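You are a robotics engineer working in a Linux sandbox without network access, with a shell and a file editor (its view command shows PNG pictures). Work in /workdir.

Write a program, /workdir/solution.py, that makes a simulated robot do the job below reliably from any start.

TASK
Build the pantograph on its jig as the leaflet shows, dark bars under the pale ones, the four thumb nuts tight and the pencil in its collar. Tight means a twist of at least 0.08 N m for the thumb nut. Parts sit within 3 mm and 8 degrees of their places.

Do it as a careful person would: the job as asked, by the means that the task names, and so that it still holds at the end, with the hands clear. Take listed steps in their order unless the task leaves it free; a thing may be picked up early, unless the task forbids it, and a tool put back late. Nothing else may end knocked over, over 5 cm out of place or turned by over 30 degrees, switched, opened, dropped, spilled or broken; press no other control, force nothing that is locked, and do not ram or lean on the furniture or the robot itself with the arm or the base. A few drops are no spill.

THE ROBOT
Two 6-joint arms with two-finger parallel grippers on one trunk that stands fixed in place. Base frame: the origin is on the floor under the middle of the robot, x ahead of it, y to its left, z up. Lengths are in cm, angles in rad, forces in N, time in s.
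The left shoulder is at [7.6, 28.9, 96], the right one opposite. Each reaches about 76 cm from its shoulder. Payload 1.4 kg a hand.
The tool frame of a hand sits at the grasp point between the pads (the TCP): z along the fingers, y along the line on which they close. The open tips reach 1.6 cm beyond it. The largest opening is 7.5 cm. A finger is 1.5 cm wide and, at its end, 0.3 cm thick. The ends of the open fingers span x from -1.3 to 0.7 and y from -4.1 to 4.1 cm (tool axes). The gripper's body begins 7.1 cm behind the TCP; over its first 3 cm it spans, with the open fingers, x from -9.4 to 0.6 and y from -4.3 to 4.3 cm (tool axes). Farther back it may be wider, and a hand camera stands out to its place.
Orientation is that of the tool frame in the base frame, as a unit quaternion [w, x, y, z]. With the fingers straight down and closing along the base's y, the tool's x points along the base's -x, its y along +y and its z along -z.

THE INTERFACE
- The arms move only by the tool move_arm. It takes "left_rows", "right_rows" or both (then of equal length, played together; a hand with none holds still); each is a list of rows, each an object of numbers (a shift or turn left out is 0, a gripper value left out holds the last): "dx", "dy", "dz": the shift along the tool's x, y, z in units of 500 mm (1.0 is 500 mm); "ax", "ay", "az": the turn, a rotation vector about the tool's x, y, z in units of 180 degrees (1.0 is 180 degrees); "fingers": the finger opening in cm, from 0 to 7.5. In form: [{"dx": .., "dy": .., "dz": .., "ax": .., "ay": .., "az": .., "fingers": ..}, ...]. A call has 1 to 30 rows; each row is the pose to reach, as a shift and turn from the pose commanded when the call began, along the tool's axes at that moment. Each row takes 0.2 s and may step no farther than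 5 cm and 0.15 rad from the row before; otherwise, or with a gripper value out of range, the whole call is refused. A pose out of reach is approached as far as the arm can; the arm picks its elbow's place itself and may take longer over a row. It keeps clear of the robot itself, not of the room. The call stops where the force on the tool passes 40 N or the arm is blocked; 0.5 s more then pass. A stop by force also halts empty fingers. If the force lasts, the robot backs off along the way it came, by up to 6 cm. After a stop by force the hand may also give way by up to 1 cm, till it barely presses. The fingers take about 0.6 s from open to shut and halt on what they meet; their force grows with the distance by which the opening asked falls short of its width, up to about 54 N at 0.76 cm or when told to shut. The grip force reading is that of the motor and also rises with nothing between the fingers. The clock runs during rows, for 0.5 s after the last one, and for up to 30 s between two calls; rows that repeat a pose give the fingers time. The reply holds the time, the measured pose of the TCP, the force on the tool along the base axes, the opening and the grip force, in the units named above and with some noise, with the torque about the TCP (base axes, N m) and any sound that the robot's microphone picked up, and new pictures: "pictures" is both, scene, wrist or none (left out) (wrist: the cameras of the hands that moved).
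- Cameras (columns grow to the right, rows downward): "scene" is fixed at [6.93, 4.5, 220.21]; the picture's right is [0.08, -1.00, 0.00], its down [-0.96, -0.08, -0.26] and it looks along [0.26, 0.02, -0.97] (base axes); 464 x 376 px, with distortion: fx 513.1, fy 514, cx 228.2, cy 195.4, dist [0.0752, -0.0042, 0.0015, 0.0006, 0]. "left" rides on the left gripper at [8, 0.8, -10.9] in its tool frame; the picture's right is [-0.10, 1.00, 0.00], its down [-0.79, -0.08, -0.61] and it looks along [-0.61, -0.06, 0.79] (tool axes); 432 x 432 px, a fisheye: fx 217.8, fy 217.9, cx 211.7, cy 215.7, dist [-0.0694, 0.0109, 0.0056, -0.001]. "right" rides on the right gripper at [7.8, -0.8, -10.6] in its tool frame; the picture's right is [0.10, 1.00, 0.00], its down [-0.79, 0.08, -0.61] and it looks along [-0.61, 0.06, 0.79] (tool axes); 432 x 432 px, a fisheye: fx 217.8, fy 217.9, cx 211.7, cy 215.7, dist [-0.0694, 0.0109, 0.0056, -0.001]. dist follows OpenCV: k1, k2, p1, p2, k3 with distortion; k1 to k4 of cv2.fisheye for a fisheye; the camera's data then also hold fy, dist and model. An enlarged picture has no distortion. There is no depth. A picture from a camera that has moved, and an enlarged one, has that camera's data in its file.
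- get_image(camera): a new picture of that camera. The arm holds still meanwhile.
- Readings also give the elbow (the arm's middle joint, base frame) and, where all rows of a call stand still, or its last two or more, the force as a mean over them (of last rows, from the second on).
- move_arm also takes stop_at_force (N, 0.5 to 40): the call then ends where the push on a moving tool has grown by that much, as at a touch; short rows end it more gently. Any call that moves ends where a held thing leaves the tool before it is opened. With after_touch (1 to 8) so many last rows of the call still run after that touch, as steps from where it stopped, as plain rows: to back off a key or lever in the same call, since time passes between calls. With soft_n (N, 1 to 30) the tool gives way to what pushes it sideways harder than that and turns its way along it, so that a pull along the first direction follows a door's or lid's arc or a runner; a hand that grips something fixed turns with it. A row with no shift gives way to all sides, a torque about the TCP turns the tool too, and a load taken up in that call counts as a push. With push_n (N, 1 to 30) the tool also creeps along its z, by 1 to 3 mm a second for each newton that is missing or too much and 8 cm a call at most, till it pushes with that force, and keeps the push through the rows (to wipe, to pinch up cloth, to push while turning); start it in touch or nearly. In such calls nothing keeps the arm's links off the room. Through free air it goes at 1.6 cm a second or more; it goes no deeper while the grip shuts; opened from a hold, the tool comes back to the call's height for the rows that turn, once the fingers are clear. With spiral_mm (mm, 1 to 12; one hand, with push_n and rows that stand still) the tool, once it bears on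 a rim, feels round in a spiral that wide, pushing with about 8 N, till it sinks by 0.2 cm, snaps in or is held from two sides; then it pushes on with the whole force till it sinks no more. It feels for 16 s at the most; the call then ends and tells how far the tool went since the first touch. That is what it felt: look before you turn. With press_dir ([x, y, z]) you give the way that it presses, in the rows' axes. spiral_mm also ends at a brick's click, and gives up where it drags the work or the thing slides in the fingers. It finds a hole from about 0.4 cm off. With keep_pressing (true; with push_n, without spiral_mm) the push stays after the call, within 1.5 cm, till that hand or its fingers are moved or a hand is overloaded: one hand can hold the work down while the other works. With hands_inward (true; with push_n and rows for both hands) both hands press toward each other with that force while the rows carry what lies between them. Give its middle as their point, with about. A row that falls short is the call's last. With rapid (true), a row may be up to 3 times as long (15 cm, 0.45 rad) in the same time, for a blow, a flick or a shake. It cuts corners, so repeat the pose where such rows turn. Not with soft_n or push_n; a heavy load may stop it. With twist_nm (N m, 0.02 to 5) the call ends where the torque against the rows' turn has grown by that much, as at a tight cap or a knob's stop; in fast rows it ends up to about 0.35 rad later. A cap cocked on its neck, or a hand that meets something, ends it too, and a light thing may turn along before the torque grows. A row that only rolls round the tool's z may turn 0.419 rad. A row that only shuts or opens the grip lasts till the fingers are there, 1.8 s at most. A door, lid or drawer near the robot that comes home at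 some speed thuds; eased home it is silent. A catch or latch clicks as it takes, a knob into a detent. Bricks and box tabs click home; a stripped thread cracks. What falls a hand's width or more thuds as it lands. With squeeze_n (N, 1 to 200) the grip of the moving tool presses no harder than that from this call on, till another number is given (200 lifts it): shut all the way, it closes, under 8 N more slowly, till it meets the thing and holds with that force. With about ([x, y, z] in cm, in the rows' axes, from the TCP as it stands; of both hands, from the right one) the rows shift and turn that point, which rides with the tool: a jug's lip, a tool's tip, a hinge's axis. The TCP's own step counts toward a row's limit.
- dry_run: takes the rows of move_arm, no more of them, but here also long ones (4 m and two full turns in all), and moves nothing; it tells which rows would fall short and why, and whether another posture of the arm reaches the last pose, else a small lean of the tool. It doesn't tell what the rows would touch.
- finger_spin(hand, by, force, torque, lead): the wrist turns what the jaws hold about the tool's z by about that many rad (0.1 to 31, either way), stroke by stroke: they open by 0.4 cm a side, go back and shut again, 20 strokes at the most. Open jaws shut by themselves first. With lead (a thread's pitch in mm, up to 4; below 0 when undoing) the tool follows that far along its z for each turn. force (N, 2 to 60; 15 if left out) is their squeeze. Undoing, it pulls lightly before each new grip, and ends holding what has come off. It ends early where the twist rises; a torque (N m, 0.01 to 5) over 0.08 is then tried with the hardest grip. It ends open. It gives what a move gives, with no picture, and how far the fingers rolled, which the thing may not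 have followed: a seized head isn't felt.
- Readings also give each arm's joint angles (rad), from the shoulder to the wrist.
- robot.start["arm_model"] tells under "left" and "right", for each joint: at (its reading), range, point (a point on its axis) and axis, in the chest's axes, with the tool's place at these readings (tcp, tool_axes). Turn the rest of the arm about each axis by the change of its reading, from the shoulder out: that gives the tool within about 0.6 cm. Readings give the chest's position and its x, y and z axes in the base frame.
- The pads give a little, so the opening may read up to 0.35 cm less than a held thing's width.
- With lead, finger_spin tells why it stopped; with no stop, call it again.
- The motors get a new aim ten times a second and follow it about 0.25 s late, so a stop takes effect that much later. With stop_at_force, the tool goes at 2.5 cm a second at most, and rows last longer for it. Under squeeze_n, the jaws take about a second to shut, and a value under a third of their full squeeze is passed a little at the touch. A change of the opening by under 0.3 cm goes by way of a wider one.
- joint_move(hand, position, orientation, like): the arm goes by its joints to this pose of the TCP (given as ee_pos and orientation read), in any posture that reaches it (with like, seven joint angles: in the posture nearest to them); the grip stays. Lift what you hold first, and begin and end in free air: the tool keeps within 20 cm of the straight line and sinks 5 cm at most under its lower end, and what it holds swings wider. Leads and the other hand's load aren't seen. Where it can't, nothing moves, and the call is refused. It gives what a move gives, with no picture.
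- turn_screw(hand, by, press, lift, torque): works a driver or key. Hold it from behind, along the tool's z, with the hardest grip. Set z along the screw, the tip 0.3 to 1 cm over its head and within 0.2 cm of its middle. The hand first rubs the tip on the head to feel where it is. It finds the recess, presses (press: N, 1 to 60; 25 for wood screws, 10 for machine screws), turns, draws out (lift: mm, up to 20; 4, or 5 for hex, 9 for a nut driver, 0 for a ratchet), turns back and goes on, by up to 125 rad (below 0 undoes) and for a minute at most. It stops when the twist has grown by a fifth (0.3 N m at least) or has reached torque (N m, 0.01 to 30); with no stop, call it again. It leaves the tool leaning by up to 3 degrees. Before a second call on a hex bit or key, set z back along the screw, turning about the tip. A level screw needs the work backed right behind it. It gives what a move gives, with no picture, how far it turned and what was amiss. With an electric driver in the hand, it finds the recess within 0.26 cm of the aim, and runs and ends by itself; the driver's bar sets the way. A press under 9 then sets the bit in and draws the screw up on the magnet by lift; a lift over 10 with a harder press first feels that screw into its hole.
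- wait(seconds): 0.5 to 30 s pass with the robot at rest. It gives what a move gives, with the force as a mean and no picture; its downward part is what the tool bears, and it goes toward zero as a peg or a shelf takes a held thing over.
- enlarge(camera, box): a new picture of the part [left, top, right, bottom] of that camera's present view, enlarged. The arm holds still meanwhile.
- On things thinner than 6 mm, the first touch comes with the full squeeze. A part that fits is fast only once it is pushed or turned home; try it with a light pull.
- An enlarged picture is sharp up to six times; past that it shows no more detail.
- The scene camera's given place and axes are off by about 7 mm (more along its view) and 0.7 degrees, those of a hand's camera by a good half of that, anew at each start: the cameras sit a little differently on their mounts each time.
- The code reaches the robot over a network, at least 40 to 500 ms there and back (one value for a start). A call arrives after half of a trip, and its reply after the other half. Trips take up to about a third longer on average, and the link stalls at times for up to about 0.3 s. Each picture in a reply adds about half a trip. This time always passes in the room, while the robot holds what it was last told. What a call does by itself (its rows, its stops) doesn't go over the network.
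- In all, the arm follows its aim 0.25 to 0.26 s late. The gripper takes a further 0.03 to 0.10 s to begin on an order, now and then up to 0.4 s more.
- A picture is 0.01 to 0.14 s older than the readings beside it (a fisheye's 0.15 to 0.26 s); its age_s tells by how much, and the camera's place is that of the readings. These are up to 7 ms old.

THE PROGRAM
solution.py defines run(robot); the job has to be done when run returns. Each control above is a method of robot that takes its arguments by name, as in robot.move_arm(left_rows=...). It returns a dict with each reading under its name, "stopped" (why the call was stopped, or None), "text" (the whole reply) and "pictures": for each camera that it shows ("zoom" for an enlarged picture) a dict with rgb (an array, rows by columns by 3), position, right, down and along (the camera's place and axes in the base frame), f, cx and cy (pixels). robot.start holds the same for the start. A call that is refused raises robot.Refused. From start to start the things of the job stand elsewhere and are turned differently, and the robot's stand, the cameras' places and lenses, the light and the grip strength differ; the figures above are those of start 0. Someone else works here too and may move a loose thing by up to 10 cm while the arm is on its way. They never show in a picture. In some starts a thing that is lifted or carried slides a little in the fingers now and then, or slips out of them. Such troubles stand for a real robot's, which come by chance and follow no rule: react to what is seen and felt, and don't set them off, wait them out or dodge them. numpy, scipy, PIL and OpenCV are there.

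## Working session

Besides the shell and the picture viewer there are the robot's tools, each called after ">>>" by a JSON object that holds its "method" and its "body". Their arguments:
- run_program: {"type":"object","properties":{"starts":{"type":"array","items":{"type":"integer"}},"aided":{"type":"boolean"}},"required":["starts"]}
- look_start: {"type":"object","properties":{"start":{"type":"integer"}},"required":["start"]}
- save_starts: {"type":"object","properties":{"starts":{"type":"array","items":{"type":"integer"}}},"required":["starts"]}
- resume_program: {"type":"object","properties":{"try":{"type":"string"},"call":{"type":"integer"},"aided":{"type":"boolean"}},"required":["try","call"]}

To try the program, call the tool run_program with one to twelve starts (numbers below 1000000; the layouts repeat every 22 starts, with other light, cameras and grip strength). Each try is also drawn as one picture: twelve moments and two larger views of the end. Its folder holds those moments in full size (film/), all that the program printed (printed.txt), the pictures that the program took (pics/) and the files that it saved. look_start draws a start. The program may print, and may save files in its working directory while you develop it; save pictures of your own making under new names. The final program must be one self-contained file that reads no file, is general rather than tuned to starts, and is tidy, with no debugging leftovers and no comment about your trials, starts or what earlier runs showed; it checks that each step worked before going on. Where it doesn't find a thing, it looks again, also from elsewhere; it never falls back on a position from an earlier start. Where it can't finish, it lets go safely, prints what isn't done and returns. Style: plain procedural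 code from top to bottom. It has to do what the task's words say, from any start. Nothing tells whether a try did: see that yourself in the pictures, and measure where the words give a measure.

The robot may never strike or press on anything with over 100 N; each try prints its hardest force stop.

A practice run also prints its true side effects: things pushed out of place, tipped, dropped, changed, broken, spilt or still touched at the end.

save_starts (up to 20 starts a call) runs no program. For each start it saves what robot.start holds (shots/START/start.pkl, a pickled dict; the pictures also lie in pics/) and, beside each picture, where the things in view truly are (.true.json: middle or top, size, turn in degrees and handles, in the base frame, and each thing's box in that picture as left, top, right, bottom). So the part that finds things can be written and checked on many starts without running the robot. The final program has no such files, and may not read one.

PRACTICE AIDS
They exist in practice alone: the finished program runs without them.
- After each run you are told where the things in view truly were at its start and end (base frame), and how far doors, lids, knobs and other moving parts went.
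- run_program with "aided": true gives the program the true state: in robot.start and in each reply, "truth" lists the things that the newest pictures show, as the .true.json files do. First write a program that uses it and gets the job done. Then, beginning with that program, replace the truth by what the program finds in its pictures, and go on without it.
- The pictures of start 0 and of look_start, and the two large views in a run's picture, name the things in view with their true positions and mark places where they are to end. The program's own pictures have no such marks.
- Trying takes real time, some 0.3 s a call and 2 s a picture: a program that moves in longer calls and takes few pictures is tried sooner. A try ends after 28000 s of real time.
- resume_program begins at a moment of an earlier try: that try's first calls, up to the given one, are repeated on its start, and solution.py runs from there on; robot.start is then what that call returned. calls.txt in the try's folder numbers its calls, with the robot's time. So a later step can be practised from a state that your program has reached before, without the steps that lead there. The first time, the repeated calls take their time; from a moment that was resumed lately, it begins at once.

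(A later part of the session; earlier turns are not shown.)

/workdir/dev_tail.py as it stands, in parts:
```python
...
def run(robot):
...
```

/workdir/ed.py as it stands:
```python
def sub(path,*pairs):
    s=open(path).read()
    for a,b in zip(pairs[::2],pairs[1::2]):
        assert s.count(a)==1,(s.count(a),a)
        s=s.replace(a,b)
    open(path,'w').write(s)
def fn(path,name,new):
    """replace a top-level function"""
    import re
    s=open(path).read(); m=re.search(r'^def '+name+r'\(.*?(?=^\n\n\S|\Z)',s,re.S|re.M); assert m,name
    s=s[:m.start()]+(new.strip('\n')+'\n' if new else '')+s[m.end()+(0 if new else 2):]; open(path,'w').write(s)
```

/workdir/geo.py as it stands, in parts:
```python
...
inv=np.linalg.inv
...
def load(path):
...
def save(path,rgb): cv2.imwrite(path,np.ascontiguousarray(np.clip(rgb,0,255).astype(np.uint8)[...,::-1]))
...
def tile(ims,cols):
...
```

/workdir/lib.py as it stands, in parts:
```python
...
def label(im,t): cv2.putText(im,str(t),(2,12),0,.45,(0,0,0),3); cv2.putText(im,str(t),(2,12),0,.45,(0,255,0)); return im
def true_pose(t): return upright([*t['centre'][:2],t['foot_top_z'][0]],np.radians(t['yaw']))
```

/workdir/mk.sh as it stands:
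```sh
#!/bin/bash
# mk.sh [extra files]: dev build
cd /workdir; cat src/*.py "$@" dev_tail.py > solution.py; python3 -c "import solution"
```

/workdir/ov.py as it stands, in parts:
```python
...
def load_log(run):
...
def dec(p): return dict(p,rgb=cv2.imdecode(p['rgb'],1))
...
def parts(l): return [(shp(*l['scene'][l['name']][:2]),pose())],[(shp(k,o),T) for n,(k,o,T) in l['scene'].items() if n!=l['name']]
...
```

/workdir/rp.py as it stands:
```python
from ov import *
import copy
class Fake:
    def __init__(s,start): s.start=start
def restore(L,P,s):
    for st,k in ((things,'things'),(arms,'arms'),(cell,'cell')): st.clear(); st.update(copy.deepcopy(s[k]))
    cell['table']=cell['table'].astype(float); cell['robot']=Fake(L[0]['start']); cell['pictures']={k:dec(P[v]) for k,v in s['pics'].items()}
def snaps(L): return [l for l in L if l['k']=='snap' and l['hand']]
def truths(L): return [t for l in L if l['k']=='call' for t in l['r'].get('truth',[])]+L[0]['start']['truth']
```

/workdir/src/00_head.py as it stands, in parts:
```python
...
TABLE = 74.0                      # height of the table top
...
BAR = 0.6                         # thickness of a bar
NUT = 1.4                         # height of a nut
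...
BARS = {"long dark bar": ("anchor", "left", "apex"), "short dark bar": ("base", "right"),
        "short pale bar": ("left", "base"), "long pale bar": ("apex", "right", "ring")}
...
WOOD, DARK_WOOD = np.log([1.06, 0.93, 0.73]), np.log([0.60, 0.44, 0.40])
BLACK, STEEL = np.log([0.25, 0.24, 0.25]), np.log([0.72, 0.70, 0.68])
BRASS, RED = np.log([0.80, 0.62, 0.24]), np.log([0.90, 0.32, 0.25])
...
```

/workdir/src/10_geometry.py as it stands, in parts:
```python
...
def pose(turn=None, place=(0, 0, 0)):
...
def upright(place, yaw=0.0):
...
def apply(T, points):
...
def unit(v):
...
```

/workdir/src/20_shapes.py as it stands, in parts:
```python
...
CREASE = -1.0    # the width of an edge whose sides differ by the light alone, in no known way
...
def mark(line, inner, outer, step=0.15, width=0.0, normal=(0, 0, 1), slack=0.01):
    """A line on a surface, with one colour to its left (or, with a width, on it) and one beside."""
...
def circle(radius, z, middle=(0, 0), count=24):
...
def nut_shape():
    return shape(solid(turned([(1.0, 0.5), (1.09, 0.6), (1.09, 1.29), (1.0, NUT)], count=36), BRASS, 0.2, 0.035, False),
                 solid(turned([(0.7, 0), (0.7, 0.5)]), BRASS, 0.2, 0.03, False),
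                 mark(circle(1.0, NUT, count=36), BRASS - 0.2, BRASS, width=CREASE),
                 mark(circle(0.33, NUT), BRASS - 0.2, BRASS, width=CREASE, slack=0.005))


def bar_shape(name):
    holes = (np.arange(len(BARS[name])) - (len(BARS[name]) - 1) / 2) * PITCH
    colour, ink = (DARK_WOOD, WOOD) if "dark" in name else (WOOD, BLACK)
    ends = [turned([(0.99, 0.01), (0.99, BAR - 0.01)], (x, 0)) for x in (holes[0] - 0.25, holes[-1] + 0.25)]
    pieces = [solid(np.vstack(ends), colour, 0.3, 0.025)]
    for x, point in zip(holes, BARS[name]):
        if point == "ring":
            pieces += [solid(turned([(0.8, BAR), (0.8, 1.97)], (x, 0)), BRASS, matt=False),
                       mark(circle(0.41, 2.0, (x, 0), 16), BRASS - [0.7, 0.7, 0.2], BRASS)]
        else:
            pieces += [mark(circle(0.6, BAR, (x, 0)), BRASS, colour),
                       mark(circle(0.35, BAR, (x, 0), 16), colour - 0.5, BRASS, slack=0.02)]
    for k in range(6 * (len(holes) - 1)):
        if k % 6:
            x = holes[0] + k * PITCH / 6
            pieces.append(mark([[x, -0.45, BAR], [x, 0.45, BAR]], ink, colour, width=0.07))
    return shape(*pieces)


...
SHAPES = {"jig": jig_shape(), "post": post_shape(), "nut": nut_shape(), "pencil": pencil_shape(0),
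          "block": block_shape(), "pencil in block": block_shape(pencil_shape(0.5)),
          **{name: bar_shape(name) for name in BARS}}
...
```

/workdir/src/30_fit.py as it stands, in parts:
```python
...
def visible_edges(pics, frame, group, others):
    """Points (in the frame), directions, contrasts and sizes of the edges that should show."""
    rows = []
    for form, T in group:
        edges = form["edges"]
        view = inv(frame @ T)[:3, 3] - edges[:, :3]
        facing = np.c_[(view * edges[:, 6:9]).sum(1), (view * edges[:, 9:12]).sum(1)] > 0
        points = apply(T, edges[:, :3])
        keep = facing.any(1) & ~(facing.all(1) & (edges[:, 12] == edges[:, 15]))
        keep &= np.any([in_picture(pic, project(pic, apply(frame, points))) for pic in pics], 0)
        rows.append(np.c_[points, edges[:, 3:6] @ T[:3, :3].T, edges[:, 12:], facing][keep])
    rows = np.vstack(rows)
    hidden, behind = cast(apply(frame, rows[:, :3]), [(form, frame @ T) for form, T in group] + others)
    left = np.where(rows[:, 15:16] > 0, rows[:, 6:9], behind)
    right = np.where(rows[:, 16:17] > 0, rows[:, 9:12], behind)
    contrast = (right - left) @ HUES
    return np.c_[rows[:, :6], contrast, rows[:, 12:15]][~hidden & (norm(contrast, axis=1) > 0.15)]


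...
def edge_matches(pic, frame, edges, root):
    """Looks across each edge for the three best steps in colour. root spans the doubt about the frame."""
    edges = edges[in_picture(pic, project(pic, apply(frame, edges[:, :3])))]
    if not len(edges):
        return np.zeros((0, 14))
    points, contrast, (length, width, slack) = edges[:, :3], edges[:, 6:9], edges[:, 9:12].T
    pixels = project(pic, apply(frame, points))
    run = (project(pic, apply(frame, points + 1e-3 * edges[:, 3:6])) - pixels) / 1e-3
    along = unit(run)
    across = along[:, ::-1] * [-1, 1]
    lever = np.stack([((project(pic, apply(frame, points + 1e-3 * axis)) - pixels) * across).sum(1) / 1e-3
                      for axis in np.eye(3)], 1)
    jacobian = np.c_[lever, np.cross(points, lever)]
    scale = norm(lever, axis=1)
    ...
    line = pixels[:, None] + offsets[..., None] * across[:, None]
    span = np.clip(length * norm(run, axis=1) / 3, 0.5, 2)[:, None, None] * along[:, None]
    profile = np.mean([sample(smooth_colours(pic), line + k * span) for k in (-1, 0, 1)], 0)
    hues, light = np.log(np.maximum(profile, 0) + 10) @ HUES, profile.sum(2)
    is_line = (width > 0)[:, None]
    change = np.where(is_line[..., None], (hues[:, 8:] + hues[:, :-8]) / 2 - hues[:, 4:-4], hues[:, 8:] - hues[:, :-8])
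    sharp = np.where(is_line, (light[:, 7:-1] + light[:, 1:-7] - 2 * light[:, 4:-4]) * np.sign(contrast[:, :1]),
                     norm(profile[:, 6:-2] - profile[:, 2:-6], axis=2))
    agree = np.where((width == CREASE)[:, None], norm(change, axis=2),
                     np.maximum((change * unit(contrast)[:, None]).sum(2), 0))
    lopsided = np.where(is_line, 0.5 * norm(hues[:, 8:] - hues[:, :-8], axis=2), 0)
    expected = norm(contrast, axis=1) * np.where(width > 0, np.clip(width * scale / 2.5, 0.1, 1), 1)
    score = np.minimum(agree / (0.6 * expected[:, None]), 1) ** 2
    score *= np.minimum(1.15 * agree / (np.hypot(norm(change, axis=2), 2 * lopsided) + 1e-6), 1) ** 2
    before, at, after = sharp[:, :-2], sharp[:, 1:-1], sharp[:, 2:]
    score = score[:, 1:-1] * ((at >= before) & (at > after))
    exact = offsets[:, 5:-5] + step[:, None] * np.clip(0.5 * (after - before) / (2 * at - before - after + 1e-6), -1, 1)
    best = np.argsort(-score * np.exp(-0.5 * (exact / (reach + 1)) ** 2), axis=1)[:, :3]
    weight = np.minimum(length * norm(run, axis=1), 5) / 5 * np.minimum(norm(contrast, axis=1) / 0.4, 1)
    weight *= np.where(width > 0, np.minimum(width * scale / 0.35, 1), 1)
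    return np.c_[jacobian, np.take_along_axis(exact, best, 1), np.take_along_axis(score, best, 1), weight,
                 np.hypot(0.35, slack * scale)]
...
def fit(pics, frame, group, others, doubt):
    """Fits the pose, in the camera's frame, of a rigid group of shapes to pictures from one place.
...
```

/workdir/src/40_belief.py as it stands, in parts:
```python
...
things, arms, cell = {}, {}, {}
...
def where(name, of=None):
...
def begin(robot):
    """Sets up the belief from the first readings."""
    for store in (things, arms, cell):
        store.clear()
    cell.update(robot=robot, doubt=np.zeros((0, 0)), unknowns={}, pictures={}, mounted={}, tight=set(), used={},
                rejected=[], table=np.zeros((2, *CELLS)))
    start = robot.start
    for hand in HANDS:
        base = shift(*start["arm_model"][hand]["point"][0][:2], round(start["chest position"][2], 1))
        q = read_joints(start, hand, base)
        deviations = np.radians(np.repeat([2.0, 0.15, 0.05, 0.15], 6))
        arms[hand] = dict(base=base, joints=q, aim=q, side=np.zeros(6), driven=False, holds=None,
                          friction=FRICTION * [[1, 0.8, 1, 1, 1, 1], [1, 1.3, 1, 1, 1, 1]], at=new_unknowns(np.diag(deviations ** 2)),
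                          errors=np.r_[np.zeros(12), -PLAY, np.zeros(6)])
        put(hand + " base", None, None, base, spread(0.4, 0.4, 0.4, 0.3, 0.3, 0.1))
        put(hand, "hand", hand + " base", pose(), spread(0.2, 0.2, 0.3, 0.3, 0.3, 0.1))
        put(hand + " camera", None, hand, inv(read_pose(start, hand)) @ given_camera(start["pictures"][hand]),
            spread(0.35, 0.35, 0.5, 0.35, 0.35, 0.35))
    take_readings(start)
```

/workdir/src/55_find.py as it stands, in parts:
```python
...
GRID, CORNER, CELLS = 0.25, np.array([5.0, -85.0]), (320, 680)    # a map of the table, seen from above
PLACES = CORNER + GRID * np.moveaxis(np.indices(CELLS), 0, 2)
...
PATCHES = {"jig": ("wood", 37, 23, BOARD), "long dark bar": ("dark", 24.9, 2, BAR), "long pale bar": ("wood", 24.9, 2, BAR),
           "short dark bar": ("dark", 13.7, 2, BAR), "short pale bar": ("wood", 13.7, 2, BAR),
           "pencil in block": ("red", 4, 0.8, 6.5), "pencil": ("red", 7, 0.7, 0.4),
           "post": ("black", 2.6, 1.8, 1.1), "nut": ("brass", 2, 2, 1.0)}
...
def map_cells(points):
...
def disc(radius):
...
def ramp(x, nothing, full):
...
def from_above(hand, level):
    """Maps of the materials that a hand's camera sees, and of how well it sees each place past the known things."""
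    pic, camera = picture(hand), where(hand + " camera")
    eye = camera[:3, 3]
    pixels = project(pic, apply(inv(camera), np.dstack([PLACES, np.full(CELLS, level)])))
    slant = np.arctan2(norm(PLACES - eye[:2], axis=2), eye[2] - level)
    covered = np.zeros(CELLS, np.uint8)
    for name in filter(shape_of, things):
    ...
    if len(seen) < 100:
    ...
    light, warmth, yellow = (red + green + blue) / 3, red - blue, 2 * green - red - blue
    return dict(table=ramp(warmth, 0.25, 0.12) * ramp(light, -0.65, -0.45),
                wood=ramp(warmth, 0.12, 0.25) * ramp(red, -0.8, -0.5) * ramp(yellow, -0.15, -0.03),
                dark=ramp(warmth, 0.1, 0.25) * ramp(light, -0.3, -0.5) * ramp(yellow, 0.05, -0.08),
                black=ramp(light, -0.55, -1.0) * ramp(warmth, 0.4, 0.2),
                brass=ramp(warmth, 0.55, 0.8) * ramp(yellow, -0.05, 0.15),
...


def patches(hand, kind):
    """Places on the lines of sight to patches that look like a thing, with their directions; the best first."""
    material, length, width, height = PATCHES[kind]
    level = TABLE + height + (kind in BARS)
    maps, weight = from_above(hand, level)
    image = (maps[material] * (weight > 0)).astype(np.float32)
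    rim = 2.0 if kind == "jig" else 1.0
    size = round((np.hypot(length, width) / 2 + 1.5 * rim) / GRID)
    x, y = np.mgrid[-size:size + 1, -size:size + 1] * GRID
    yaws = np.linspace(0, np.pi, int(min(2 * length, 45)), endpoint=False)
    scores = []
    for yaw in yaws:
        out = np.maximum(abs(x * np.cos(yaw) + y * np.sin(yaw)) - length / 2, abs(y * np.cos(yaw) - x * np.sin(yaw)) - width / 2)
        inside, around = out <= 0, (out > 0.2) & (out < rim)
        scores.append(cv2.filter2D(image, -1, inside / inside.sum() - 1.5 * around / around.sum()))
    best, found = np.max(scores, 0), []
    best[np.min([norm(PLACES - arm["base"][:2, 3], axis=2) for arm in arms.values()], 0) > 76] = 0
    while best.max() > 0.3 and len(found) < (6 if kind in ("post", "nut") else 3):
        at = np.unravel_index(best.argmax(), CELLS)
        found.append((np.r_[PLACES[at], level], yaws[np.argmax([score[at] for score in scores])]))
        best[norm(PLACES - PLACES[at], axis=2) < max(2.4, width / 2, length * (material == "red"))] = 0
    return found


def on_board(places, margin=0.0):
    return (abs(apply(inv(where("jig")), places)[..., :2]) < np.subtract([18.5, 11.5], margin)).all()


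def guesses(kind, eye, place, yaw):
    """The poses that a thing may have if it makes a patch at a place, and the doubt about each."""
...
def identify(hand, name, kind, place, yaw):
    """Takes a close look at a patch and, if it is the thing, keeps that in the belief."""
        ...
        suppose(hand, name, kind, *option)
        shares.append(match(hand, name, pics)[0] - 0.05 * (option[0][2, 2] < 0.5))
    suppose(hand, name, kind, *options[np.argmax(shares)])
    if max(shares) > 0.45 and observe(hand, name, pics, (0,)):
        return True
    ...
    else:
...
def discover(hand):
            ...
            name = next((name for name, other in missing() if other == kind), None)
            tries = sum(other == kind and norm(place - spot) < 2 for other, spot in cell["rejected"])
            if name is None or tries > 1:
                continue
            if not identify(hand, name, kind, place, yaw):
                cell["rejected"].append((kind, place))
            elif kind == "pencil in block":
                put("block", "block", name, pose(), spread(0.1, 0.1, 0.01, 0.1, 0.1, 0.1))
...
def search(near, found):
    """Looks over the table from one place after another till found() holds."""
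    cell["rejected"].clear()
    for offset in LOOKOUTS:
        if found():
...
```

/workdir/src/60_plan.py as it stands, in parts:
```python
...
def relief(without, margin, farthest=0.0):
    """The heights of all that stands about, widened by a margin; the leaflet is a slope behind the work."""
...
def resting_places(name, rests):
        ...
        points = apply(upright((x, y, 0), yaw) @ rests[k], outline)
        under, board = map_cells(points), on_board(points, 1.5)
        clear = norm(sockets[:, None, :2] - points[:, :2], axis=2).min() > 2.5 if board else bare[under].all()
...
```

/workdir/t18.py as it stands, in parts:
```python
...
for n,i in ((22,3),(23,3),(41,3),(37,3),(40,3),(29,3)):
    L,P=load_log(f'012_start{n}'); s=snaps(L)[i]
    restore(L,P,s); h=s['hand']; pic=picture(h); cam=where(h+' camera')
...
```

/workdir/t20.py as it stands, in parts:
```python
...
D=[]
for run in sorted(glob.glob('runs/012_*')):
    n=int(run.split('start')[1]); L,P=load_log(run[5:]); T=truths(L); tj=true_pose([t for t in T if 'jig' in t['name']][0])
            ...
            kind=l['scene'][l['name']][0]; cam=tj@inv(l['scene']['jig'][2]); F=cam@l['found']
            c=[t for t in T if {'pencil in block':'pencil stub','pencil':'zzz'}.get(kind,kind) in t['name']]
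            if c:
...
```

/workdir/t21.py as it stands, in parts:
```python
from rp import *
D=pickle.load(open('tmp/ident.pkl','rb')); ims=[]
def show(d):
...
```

View /workdir/tmp/a.png

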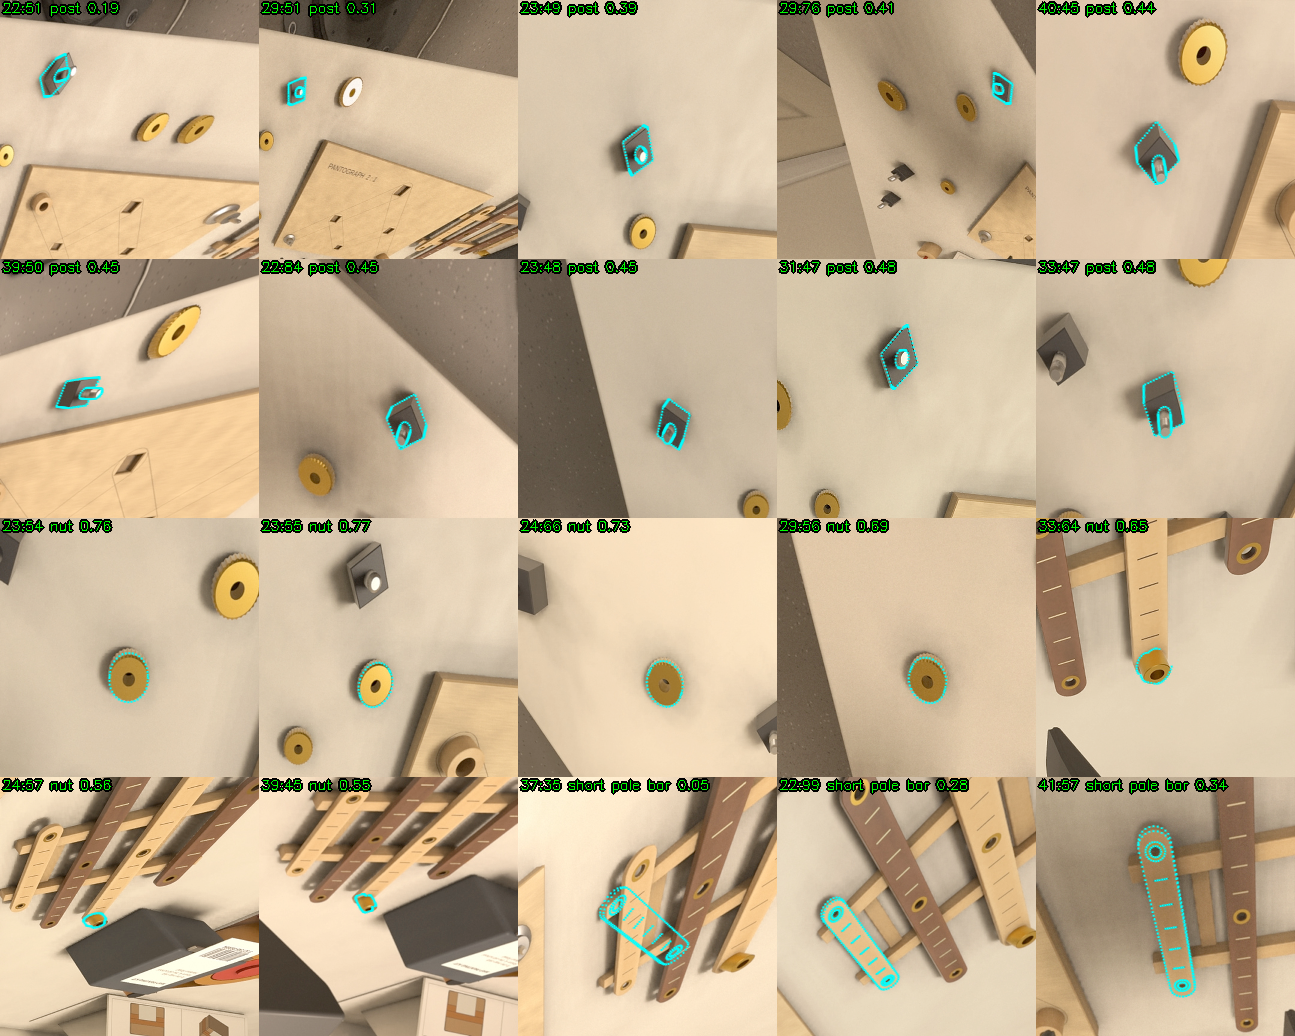

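```bash
cd /workdir && cp -r src tmp/src_012 && python3 - <<'E'
from ed import *
sub('src/30_fit.py',
'''    """Points (in the frame), directions, contrasts and sizes of the edges that should show."""''',
'''    """Points (in the frame), directions, contrasts, sizes and the ground's side of the edges that should show."""''',
'''    return np.c_[rows[:, :6], contrast, rows[:, 12:15]][~hidden & (norm(contrast, axis=1) > 0.15)]''',
'''    ground = rows[:, 15] - rows[:, 16]
    return np.c_[rows[:, :6], contrast, rows[:, 12:15], ground][~hidden & (norm(contrast, axis=1) > 0.15)]''',
'''(length, width, slack) = edges[:, :3], edges[:, 6:9], edges[:, 9:12].T''','''(length, width, slack, ground) = edges[:, :3], edges[:, 6:9], edges[:, 9:].T''',
'''    agree = np.where((width == CREASE)[:, None], norm(change, axis=2),
                     np.maximum((change * unit(contrast)[:, None]).sum(2), 0))
''','''    shadow = np.clip((contrast[:, :1] - change[..., 0]) * ground[:, None], 0, 0.6) * ground[:, None]
    wanted = contrast[:, None] - shadow[..., None] * [1, -0.3, 0]
    agree = np.where((width == CREASE)[:, None], norm(change, axis=2), np.maximum((change * unit(wanted)).sum(2), 0))
''',
'''    expected = norm(contrast, axis=1) * np.where(width > 0, np.clip(width * scale / 2.5, 0.1, 1), 1)
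    score = np.minimum(agree / (0.6 * expected[:, None]), 1) ** 2
''','''    expected = np.maximum(norm(wanted, axis=2), np.minimum(norm(contrast, axis=1), 0.4)[:, None])
    expected *= np.where(is_line, np.clip(width * scale / 2.5, 0.1, 1)[:, None], 1)
    score = np.minimum(agree / (0.6 * expected), 1) ** 2
''')
sub('src/20_shapes.py',
'''                 mark(circle(0.33, NUT), BRASS - 0.2, BRASS, width=CREASE, slack=0.005))''',
'''                 mark(circle(0.33, NUT), BRASS - 0.2, BRASS, width=CREASE, slack=0.005),
                 *[mark(circle(radius, 0), BRASS - 0.4, BRASS, width=CREASE, normal=(0, 0, -1)) for radius in (0.33, 0.7)])''',
'''else (WOOD, BLACK)''','''else (WOOD, WOOD - 0.45)''',
'''mark(circle(0.41, 2.0, (x, 0), 16), BRASS - [0.7, 0.7, 0.2], BRASS)]''','''mark(circle(0.41, 2.0, (x, 0), 16), BRASS - 0.4, BRASS, width=CREASE)]''',
'''            pieces += [mark(circle(0.6, BAR, (x, 0)), BRASS, colour),
                       mark(circle(0.35, BAR, (x, 0), 16), colour - 0.5, BRASS, slack=0.02)]''',
'''            pieces += [mark(circle(0.6, BAR, (x, 0)), BRASS - 0.4, BRASS, width=CREASE),
                       mark(circle(0.35, BAR, (x, 0), 16), BRASS - 0.4, BRASS, width=CREASE, slack=0.02)]''')
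E
cat > t22.py <<'E'
from rp import *
from multiprocessing import Pool
D=[d for d in pickle.load(open('tmp/ident.pkl','rb')) if d['slant']<1.0]
def f(d):
    g,o=parts(d); return fit([dec(p) for p in d['P']],d['frame'],g,o,d['doubt'])[2]
for d,m in zip(D,Pool(2).map(f,D)): d['new']=m
for kind in dict.fromkeys(d['kind'] for d in D):
    for lab in (True,False):
        x=sorted([(round(d['new'],2),d['run'],d['n'],'' if d['up']>.5 else 'v') for d in D if d['kind']==kind and (d['d']<1.3)==lab],reverse=not lab)
        print(kind,lab,len(x),' '.join(f'{a}{v}({b}:{c})' for a,b,c,v in x[:9]).replace('0.','.'))
E
time python3 t22.py
```

```text
long dark bar True 15 .35(37:75) .48(37:73) .5(33:77) .51(22:28) .51(33:76) .52(23:91) .53(23:59) .56(24:41) .56(33:54)
long dark bar False 25 .65(31:28) .52(27:41) .52(22:58) .49(37:74) .47(22:57) .45(40:28) .38(23:107) .38(23:107) .37(40:54)
short pale bar True 17 .1(37:33) .12(37:35) .57(24:47) .6(35:33) .61(23:96) .62(22:62) .62(41:57) .63(23:65) .63(33:57)
short pale bar False 59 .94(33:99) .88(33:79) .87(33:86) .82(41:46) .75(23:123) .64(22:101) .64(22:63) .62(24:45) .6(39:57)
pencil in block True 12 .79(41:81) .84(23:34) .84(29:35) .84(33:34) .87(35:35) .88(27:62) .88(31:33) .89(22:33) .89(39:35)
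pencil in block False 0 
post True 50 .27(22:51) .45(23:49) .5(29:51) .52(40:45) .54(33:47) .56(22:84) .58(23:48) .6(29:76) .61(31:47)
post False 86 .47v(31:37) .47v(29:39) .4v(41:37) .39v(40:34) .39v(23:73) .39v(22:69) .38v(29:64) .38v(27:46) .38v(24:53)
nut True 44 .43v(23:54) .43v(24:66) .46v(23:55) .47v(29:56) .48v(31:50) .53v(31:49) .68(41:51) .69(41:50) .7(22:90)
nut False 12 .54v(40:64) .53v(33:64) .44v(22:73) .37(35:53) .26(40:49) .25(33:63) .24v(35:55) .23v(29:71) .22v(22:76)
long pale bar True 9 .55(24:71) .59(23:62) .61(40:55) .62(24:42) .65(40:81) .66(22:59) .67(22:96) .67(22:97) .73(27:42)
long pale bar False 40 .76(33:28) .69(22:140) .66(23:117) .63(24:62) .54(27:42) .54(27:42) .54(22:60) .5(40:88) .48(40:83)
short dark bar True 2 .61(37:61) .76(27:66)
short dark bar False 6 .58(27:43) .47(27:44) .38(37:32) .35(41:56) .3(41:55) .22(37:31)
real	0m8.192s
user	0m14.714s
sys	0m0.401s
```

```bash
cd /workdir && python3 - <<'E'
from ed import *
fn('src/55_find.py','patches','''
def patches(hand, kind):
    """Places on the lines of sight to patches that look like a thing, with their directions; the best first."""
    material, length, width, height = PATCHES[kind]
    level = TABLE + height + (kind in BARS)
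    maps, weight = from_above(hand, level)
    image, ground = maps[material] * (weight > 0), np.maximum(maps["table"], maps["wood"] * (material != "wood"))
    layers = np.float32([image, (1 - ground) * (weight > 0), np.maximum(image, weight == 0)])
    rim = 2.0 if kind == "jig" else 1.0
    size = round((np.hypot(length, width) / 2 + 3) / GRID)
    x, y = np.mgrid[-size:size + 1, -size:size + 1] * GRID
    yaws = np.linspace(0, np.pi, int(min(2.5 * length, 60)), endpoint=False)
    scores = []
    for yaw in yaws:
        past, beside = abs(x * np.cos(yaw) + y * np.sin(yaw)) - length / 2, abs(y * np.cos(yaw) - x * np.sin(yaw)) - width / 2
        out = np.maximum(past, beside)
        inside, near, far, ends = (area / area.sum() for area in (
            out <= 0, abs(out / rim - 0.6) < 0.4, abs(out - 1.6) < 0.6, (beside < -0.2) & (abs(past - 1.7) < 0.8)))
        kernels = (inside - near, -0.5 * far, -1.6 * ends * (kind in BARS))
        scores.append(sum(cv2.filter2D(layer, -1, kernel) for layer, kernel in zip(layers, kernels) if kernel.any()))
    best, found = np.max(scores, 0), []
    best[(weight < 0.4) & (kind != "jig")] = 0
    while best.max() > 0.25 and len(found) < (6 if kind in ("post", "nut") else 2):
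        at = np.unravel_index(best.argmax(), CELLS)
        found.append((np.r_[PLACES[at], level], yaws[np.argmax([score[at] for score in scores])]))
        SC.append(best.max())
        best[norm(PLACES - PLACES[at], axis=2) < (2.4 if kind in ("post", "nut") else max(4, width / 2))] = 0
    return found
''')
sub('src/55_find.py','''    return dict(table=ramp(warmth, 0.25, 0.12) * ramp(light, -0.65, -0.45),
                wood=ramp(warmth, 0.12, 0.25) * ramp(red, -0.8, -0.5) * ramp(yellow, -0.15, -0.03),
                dark=ramp(warmth, 0.1, 0.25) * ramp(light, -0.3, -0.5) * ramp(yellow, 0.05, -0.08),
''','''    dark = ramp(warmth, 0.1, 0.25) * ramp(light, -0.3, -0.5) * ramp(yellow, 0.05, -0.08)
    return dict(table=ramp(warmth, 0.25, 0.12) * ramp(light, -0.65, -0.45), dark=dark,
                wood=ramp(warmth, 0.12, 0.25) * ramp(red, -0.8, -0.5) * ramp(yellow, -0.15, -0.03) * (1 - dark),
''')
E
cat > t23.py <<'E'
from rp import *
import lib
from multiprocessing import Pool
lib.SC=SC=[]
def f(run):
    n=int(run.split('start')[1]); L,P=load_log(run[5:]); T=truths(L); tj=true_pose([t for t in T if 'jig' in t['name']][0]); R=[]
    for s in snaps(L)[:7]:
        restore(L,P,s); h=s['hand']; first='jig' not in things
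        for k in list(things):
            if things[k]['kind'] in SHAPES and k!='jig': del things[k]
        C=pose() if first else tj@inv(where('jig')); eye=apply(C,where(h+' camera')[:3,3])
        for kind in ['jig'] if first else [k for k in PATCHES if k not in('jig','pencil')]:
            SC.clear(); c={tuple(t['centre']) for t in T if {'pencil in block':'pencil stub'}.get(kind,kind) in t['name']}; c=np.array(list(c))
            if kind=='post': c[:,2]=75.1
            if 'pencil' in kind: c[:,2]=80.5
            hit=set()
            for (p,yaw),sc in zip(patches(h,kind),SC):
                d=norm(np.cross(c-eye,unit(apply(C,p)-eye)),axis=1); ok=d.min()<(5 if first else 1.3); R.append((kind,ok,sc,n,s['n'],p.round())); hit|={d.argmin()} if ok else set()
            w=from_above(h,75)[1]
            for i,p in enumerate(c):
                if i not in hit and w[map_cells(apply(inv(C),p))]>.7: R.append((kind,True,0,n,s['n'],p.round()))
    return R
R=sum(Pool(2).map(f,sorted(glob.glob('runs/012_*'))),[])
for kind in PATCHES:
    for lab in (True,False):
        x=sorted([(round(float(r[2]),2),)+r[3:5] for r in R if r[0]==kind and r[1]==lab],reverse=not lab)
        if x: print(kind,lab,len(x),'zeros',sum(a[0]==0 for a in x),'med',np.median([a[0] for a in x]).round(2),' '.join(f'{a}({b}:{c})' for a,b,c in x[:9]).replace('0.','.'))
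E
time python3 t23.py
```

```text
jig True 15 zeros 0 med 0.82 .34(27:4) .34(27:8) .44(24:5) .58(27:14) .63(24:15) .76(39:5) .81(22:4) .82(37:4) .85(35:5)
jig False 16 zeros 0 med 0.38 .46(31:4) .41(33:4) .4(24:15) .4(23:4) .39(37:4) .39(35:5) .39(29:5) .38(41:5) .37(40:4)
long dark bar True 20 zeros 1 med 0.64 .0(27:40) .49(29:60) .55(24:40) .56(23:58) .56(40:52) .58(22:55) .59(41:54) .6(35:58) .61(40:79)
long dark bar False 13 zeros 0 med 0.38 .45(41:73) .4(37:58) .4(27:65) .38(39:54) .38(33:53) .38(23:58) .38(22:55) .36(41:54) .36(40:52)
long pale bar True 16 zeros 5 med 0.62 .0(22:55) .0(22:93) .0(23:90) .0(29:60) .0(41:73) .46(33:75) .48(37:72) .61(27:65) .62(33:53)
long pale bar False 57 zeros 0 med 0.34 .42(22:79) .41(33:68) .4(41:73) .4(29:84) .39(41:66) .39(39:47) .39(23:90) .39(22:55) .38(39:61)
short dark bar True 14 zeros 0 med 0.66 .41(33:75) .53(40:79) .59(37:72) .61(29:60) .62(35:58) .64(41:54) .65(24:70) .66(39:54) .66(40:52)
short dark bar False 34 zeros 0 med 0.31 .45(40:52) .41(33:75) .39(39:54) .39(37:58) .36(41:54) .36(23:90) .36(22:93) .36(22:93) .35(41:73)
short pale bar True 23 zeros 1 med 0.57 .0(27:40) .29(40:27) .3(37:30) .32(35:28) .43(24:40) .49(27:65) .5(40:79) .52(41:73) .53(23:58)
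short pale bar False 78 zeros 0 med 0.32 .65(23:27) .59(40:79) .55(41:28) .53(37:66) .5(39:47) .46(23:101) .45(35:28) .45(33:83) .44(24:61)
pencil in block True 21 zeros 0 med 0.56 .33(41:66) .43(22:43) .47(22:27) .47(37:66) .49(23:101) .5(37:49) .52(22:105) .52(39:71) .55(33:42)
post True 128 zeros 5 med 0.7 .0(22:105) .0(24:40) .0(27:40) .0(33:27) .0(35:28) .29(39:71) .31(29:75) .32(41:44) .33(37:30)
post False 166 zeros 0 med 0.39 .64(29:28) .62(35:28) .6(33:27) .6(31:27) .6(27:58) .6(23:27) .59(31:27) .59(29:28) .59(22:27)
nut True 122 zeros 13 med 0.79 .0(22:27) .0(22:27) .0(22:43) .0(23:27) .0(24:40) .0(27:58) .0(29:45) .0(33:42) .0(37:81)
nut False 45 zeros 0 med 0.3 .75(35:58) .71(27:65) .71(24:70) .7(33:53) .7(29:60) .69(23:58) .68(40:52) .68(39:54) .68(22:55)
real	3m21.477s
user	6m0.814s
sys	0m5.962s
```

```bash
cd /workdir && python3 - <<'E'
from ed import *
sub('src/55_find.py',
'''np.maximum(image, weight == 0)])''','''np.maximum(image, (weight == 0) * ("short" in kind))])''',
'''    best[(weight < 0.4) & (kind != "jig")] = 0
    while best.max() > 0.25 and len(found) < (6 if kind in ("post", "nut") else 2):''',
'''    if kind != "jig":
        best[(weight < 0.4) | on_board(PLACES) & (material == "wood")] = 0
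    while best.max() > (0.44 if kind in BARS else 0.3) and len(found) < (8 if kind in ("post", "nut") else 2):''',
'''    return (abs(apply(inv(where("jig")), places)[..., :2]) < np.subtract([18.5, 11.5], margin)).all()''',
'''    jig = where("jig")
    return (abs((places[..., :2] - jig[:2, 3]) @ jig[:2, :2]) < np.subtract([18.5, 11.5], margin)).all(-1)''',
'''- 0.05 * (option[0][2, 2] < 0.5))''','''- 0.08 * (option[0][2, 2] < 0.5))''',
'''    if max(shares) > 0.45 and''','''    if max(shares) > 0.48 and''',
'''            tries = sum(other == kind and norm(place - spot) < 2 for other, spot in cell["rejected"])
            if name is None or tries > 1:
                continue
            if not identify(hand, name, kind, place, yaw):
                cell["rejected"].append((kind, place))
            elif kind == "pencil in block":''','''            if name and identify(hand, name, kind, place, yaw) and kind == "pencil in block":''',
'''    cell["rejected"].clear()
''','')
sub('src/60_plan.py','on_board(points, 1.5)','on_board(points, 1.5).all()')
sub('src/40_belief.py','''                rejected=[], table=''','''                table=''')
E
cat > t24.py <<'E'
from rp import *
from multiprocessing import Pool
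def f(run):
    L,P=load_log(run[5:]); out=[]
    for l in [l for l in L if l['k']=='obs' and l['name']=='jig'][:6]:
        g,o=parts(l); pics=[dec(P[i]) for i in l['pics']]; m=fit(pics,l['frame'],g,o,l['doubt'])[2]
        out.append(f"{l['met']:.2f}>{m:.2f}"+(f"/{fit(pics,l['frame']@upright((0,0,0),np.pi),g,o,l['doubt'])[2]:.2f}" if len(pics)>1 else ''))
    return run[5:]+' '+' '.join(out).replace('0.','.')
print('\n'.join(Pool(2).map(f,sorted(glob.glob('runs/012_*')))))
ims=[]
for n in (22,27,37,40,41,31):
    L,P=load_log(f'012_start{n}'); s=[l for l in L if l['k']=='snap'][-1]; restore(L,P,s); votes,views=cell['table']; bare=cv2.erode((votes>0.5*views+0.1).astype(np.uint8),disc(1.0))>0
    h=relief([],0.25); ims.append(label(np.ascontiguousarray(np.dstack([(h>74.1)*200,bare*200,np.minimum(views,2)*100]).astype(np.uint8)[::-1,::-1]),n))
save('tmp/a.png',tile(ims,2))
E
python3 t24.py; sed -i '/SC.append/d' src/55_find.py
```

```text
012_start22 .57>.58/.34 .59>.61 .68>.66 .58>.66 .59>.64 .56>.66
012_start23 .66>.73/.33 .61>.64 .73>.71 .63>.71 .61>.67 .55>.69
012_start24 .25>.25/.17 .27>.27/.27 .19>.19/.16 .05>.09/.04 .74>.75/.34 .62>.63
012_start27 .23>.24/.21 .43>.55 .25>.21/.21 .26>.20/.27 .45>.55 .25>.19/.21
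012_start29 .64>.73/.35 .62>.66 .70>.69 .59>.70 .56>.65 .53>.68
012_start31 .64>.66/.35 .61>.65 .73>.73 .61>.69 .62>.67 .58>.74
012_start33 .78>.77/.33 .69>.69 .75>.73 .63>.65 .62>.67 .61>.71
012_start35 .68>.67/.29 .62>.65 .68>.67 .48>.47 .60>.64 .58>.73
012_start37 .66>.68/.35 .59>.62 .63>.66 .61>.65 .57>.62 .55>.59
012_start39 .69>.68/.36 .52>.51 .61>.60 .69>.69 .61>.60 .54>.56
012_start40 .70>.70/.33 .57>.60 .69>.69 .57>.65 .63>.65 .54>.68
012_start41 .62>.62/.30 .57>.59 .64>.63 .54>.62 .51>.59 .44>.57
```

View /workdir/tmp/a.png

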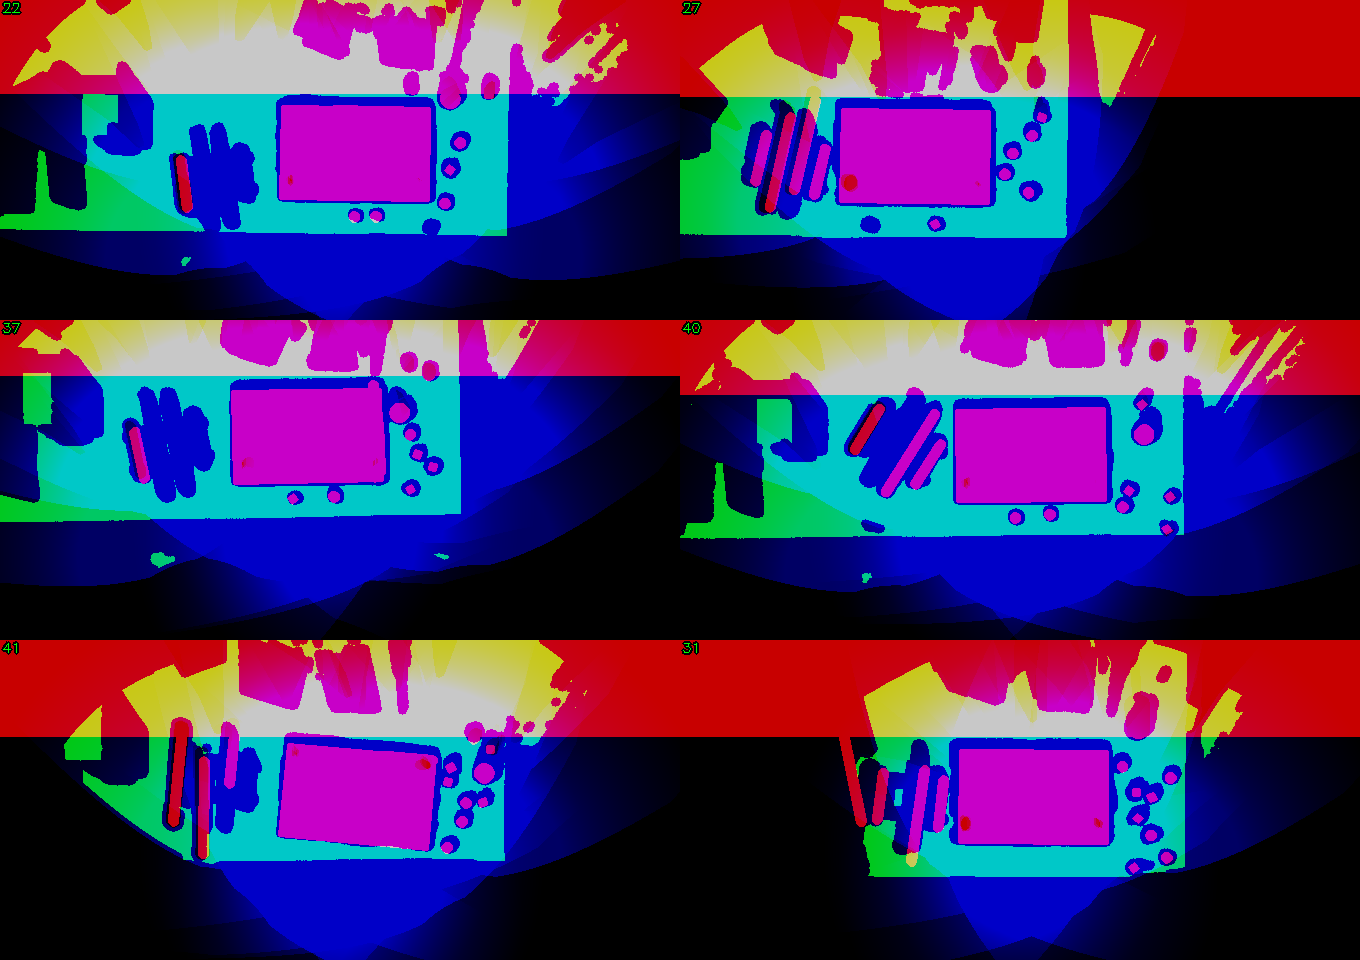

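```bash
cd /workdir && python3 - <<'E'
from ed import *
sub('src/55_find.py','''    while best.max() > (0.44 if kind in BARS else 0.3) and len(found)''','''    least = 0.52 if kind == "jig" else 0.44 if kind in BARS else 0.3
    while best.max() > least and len(found)''')
E
./mk.sh
```

```text
(no output)
```

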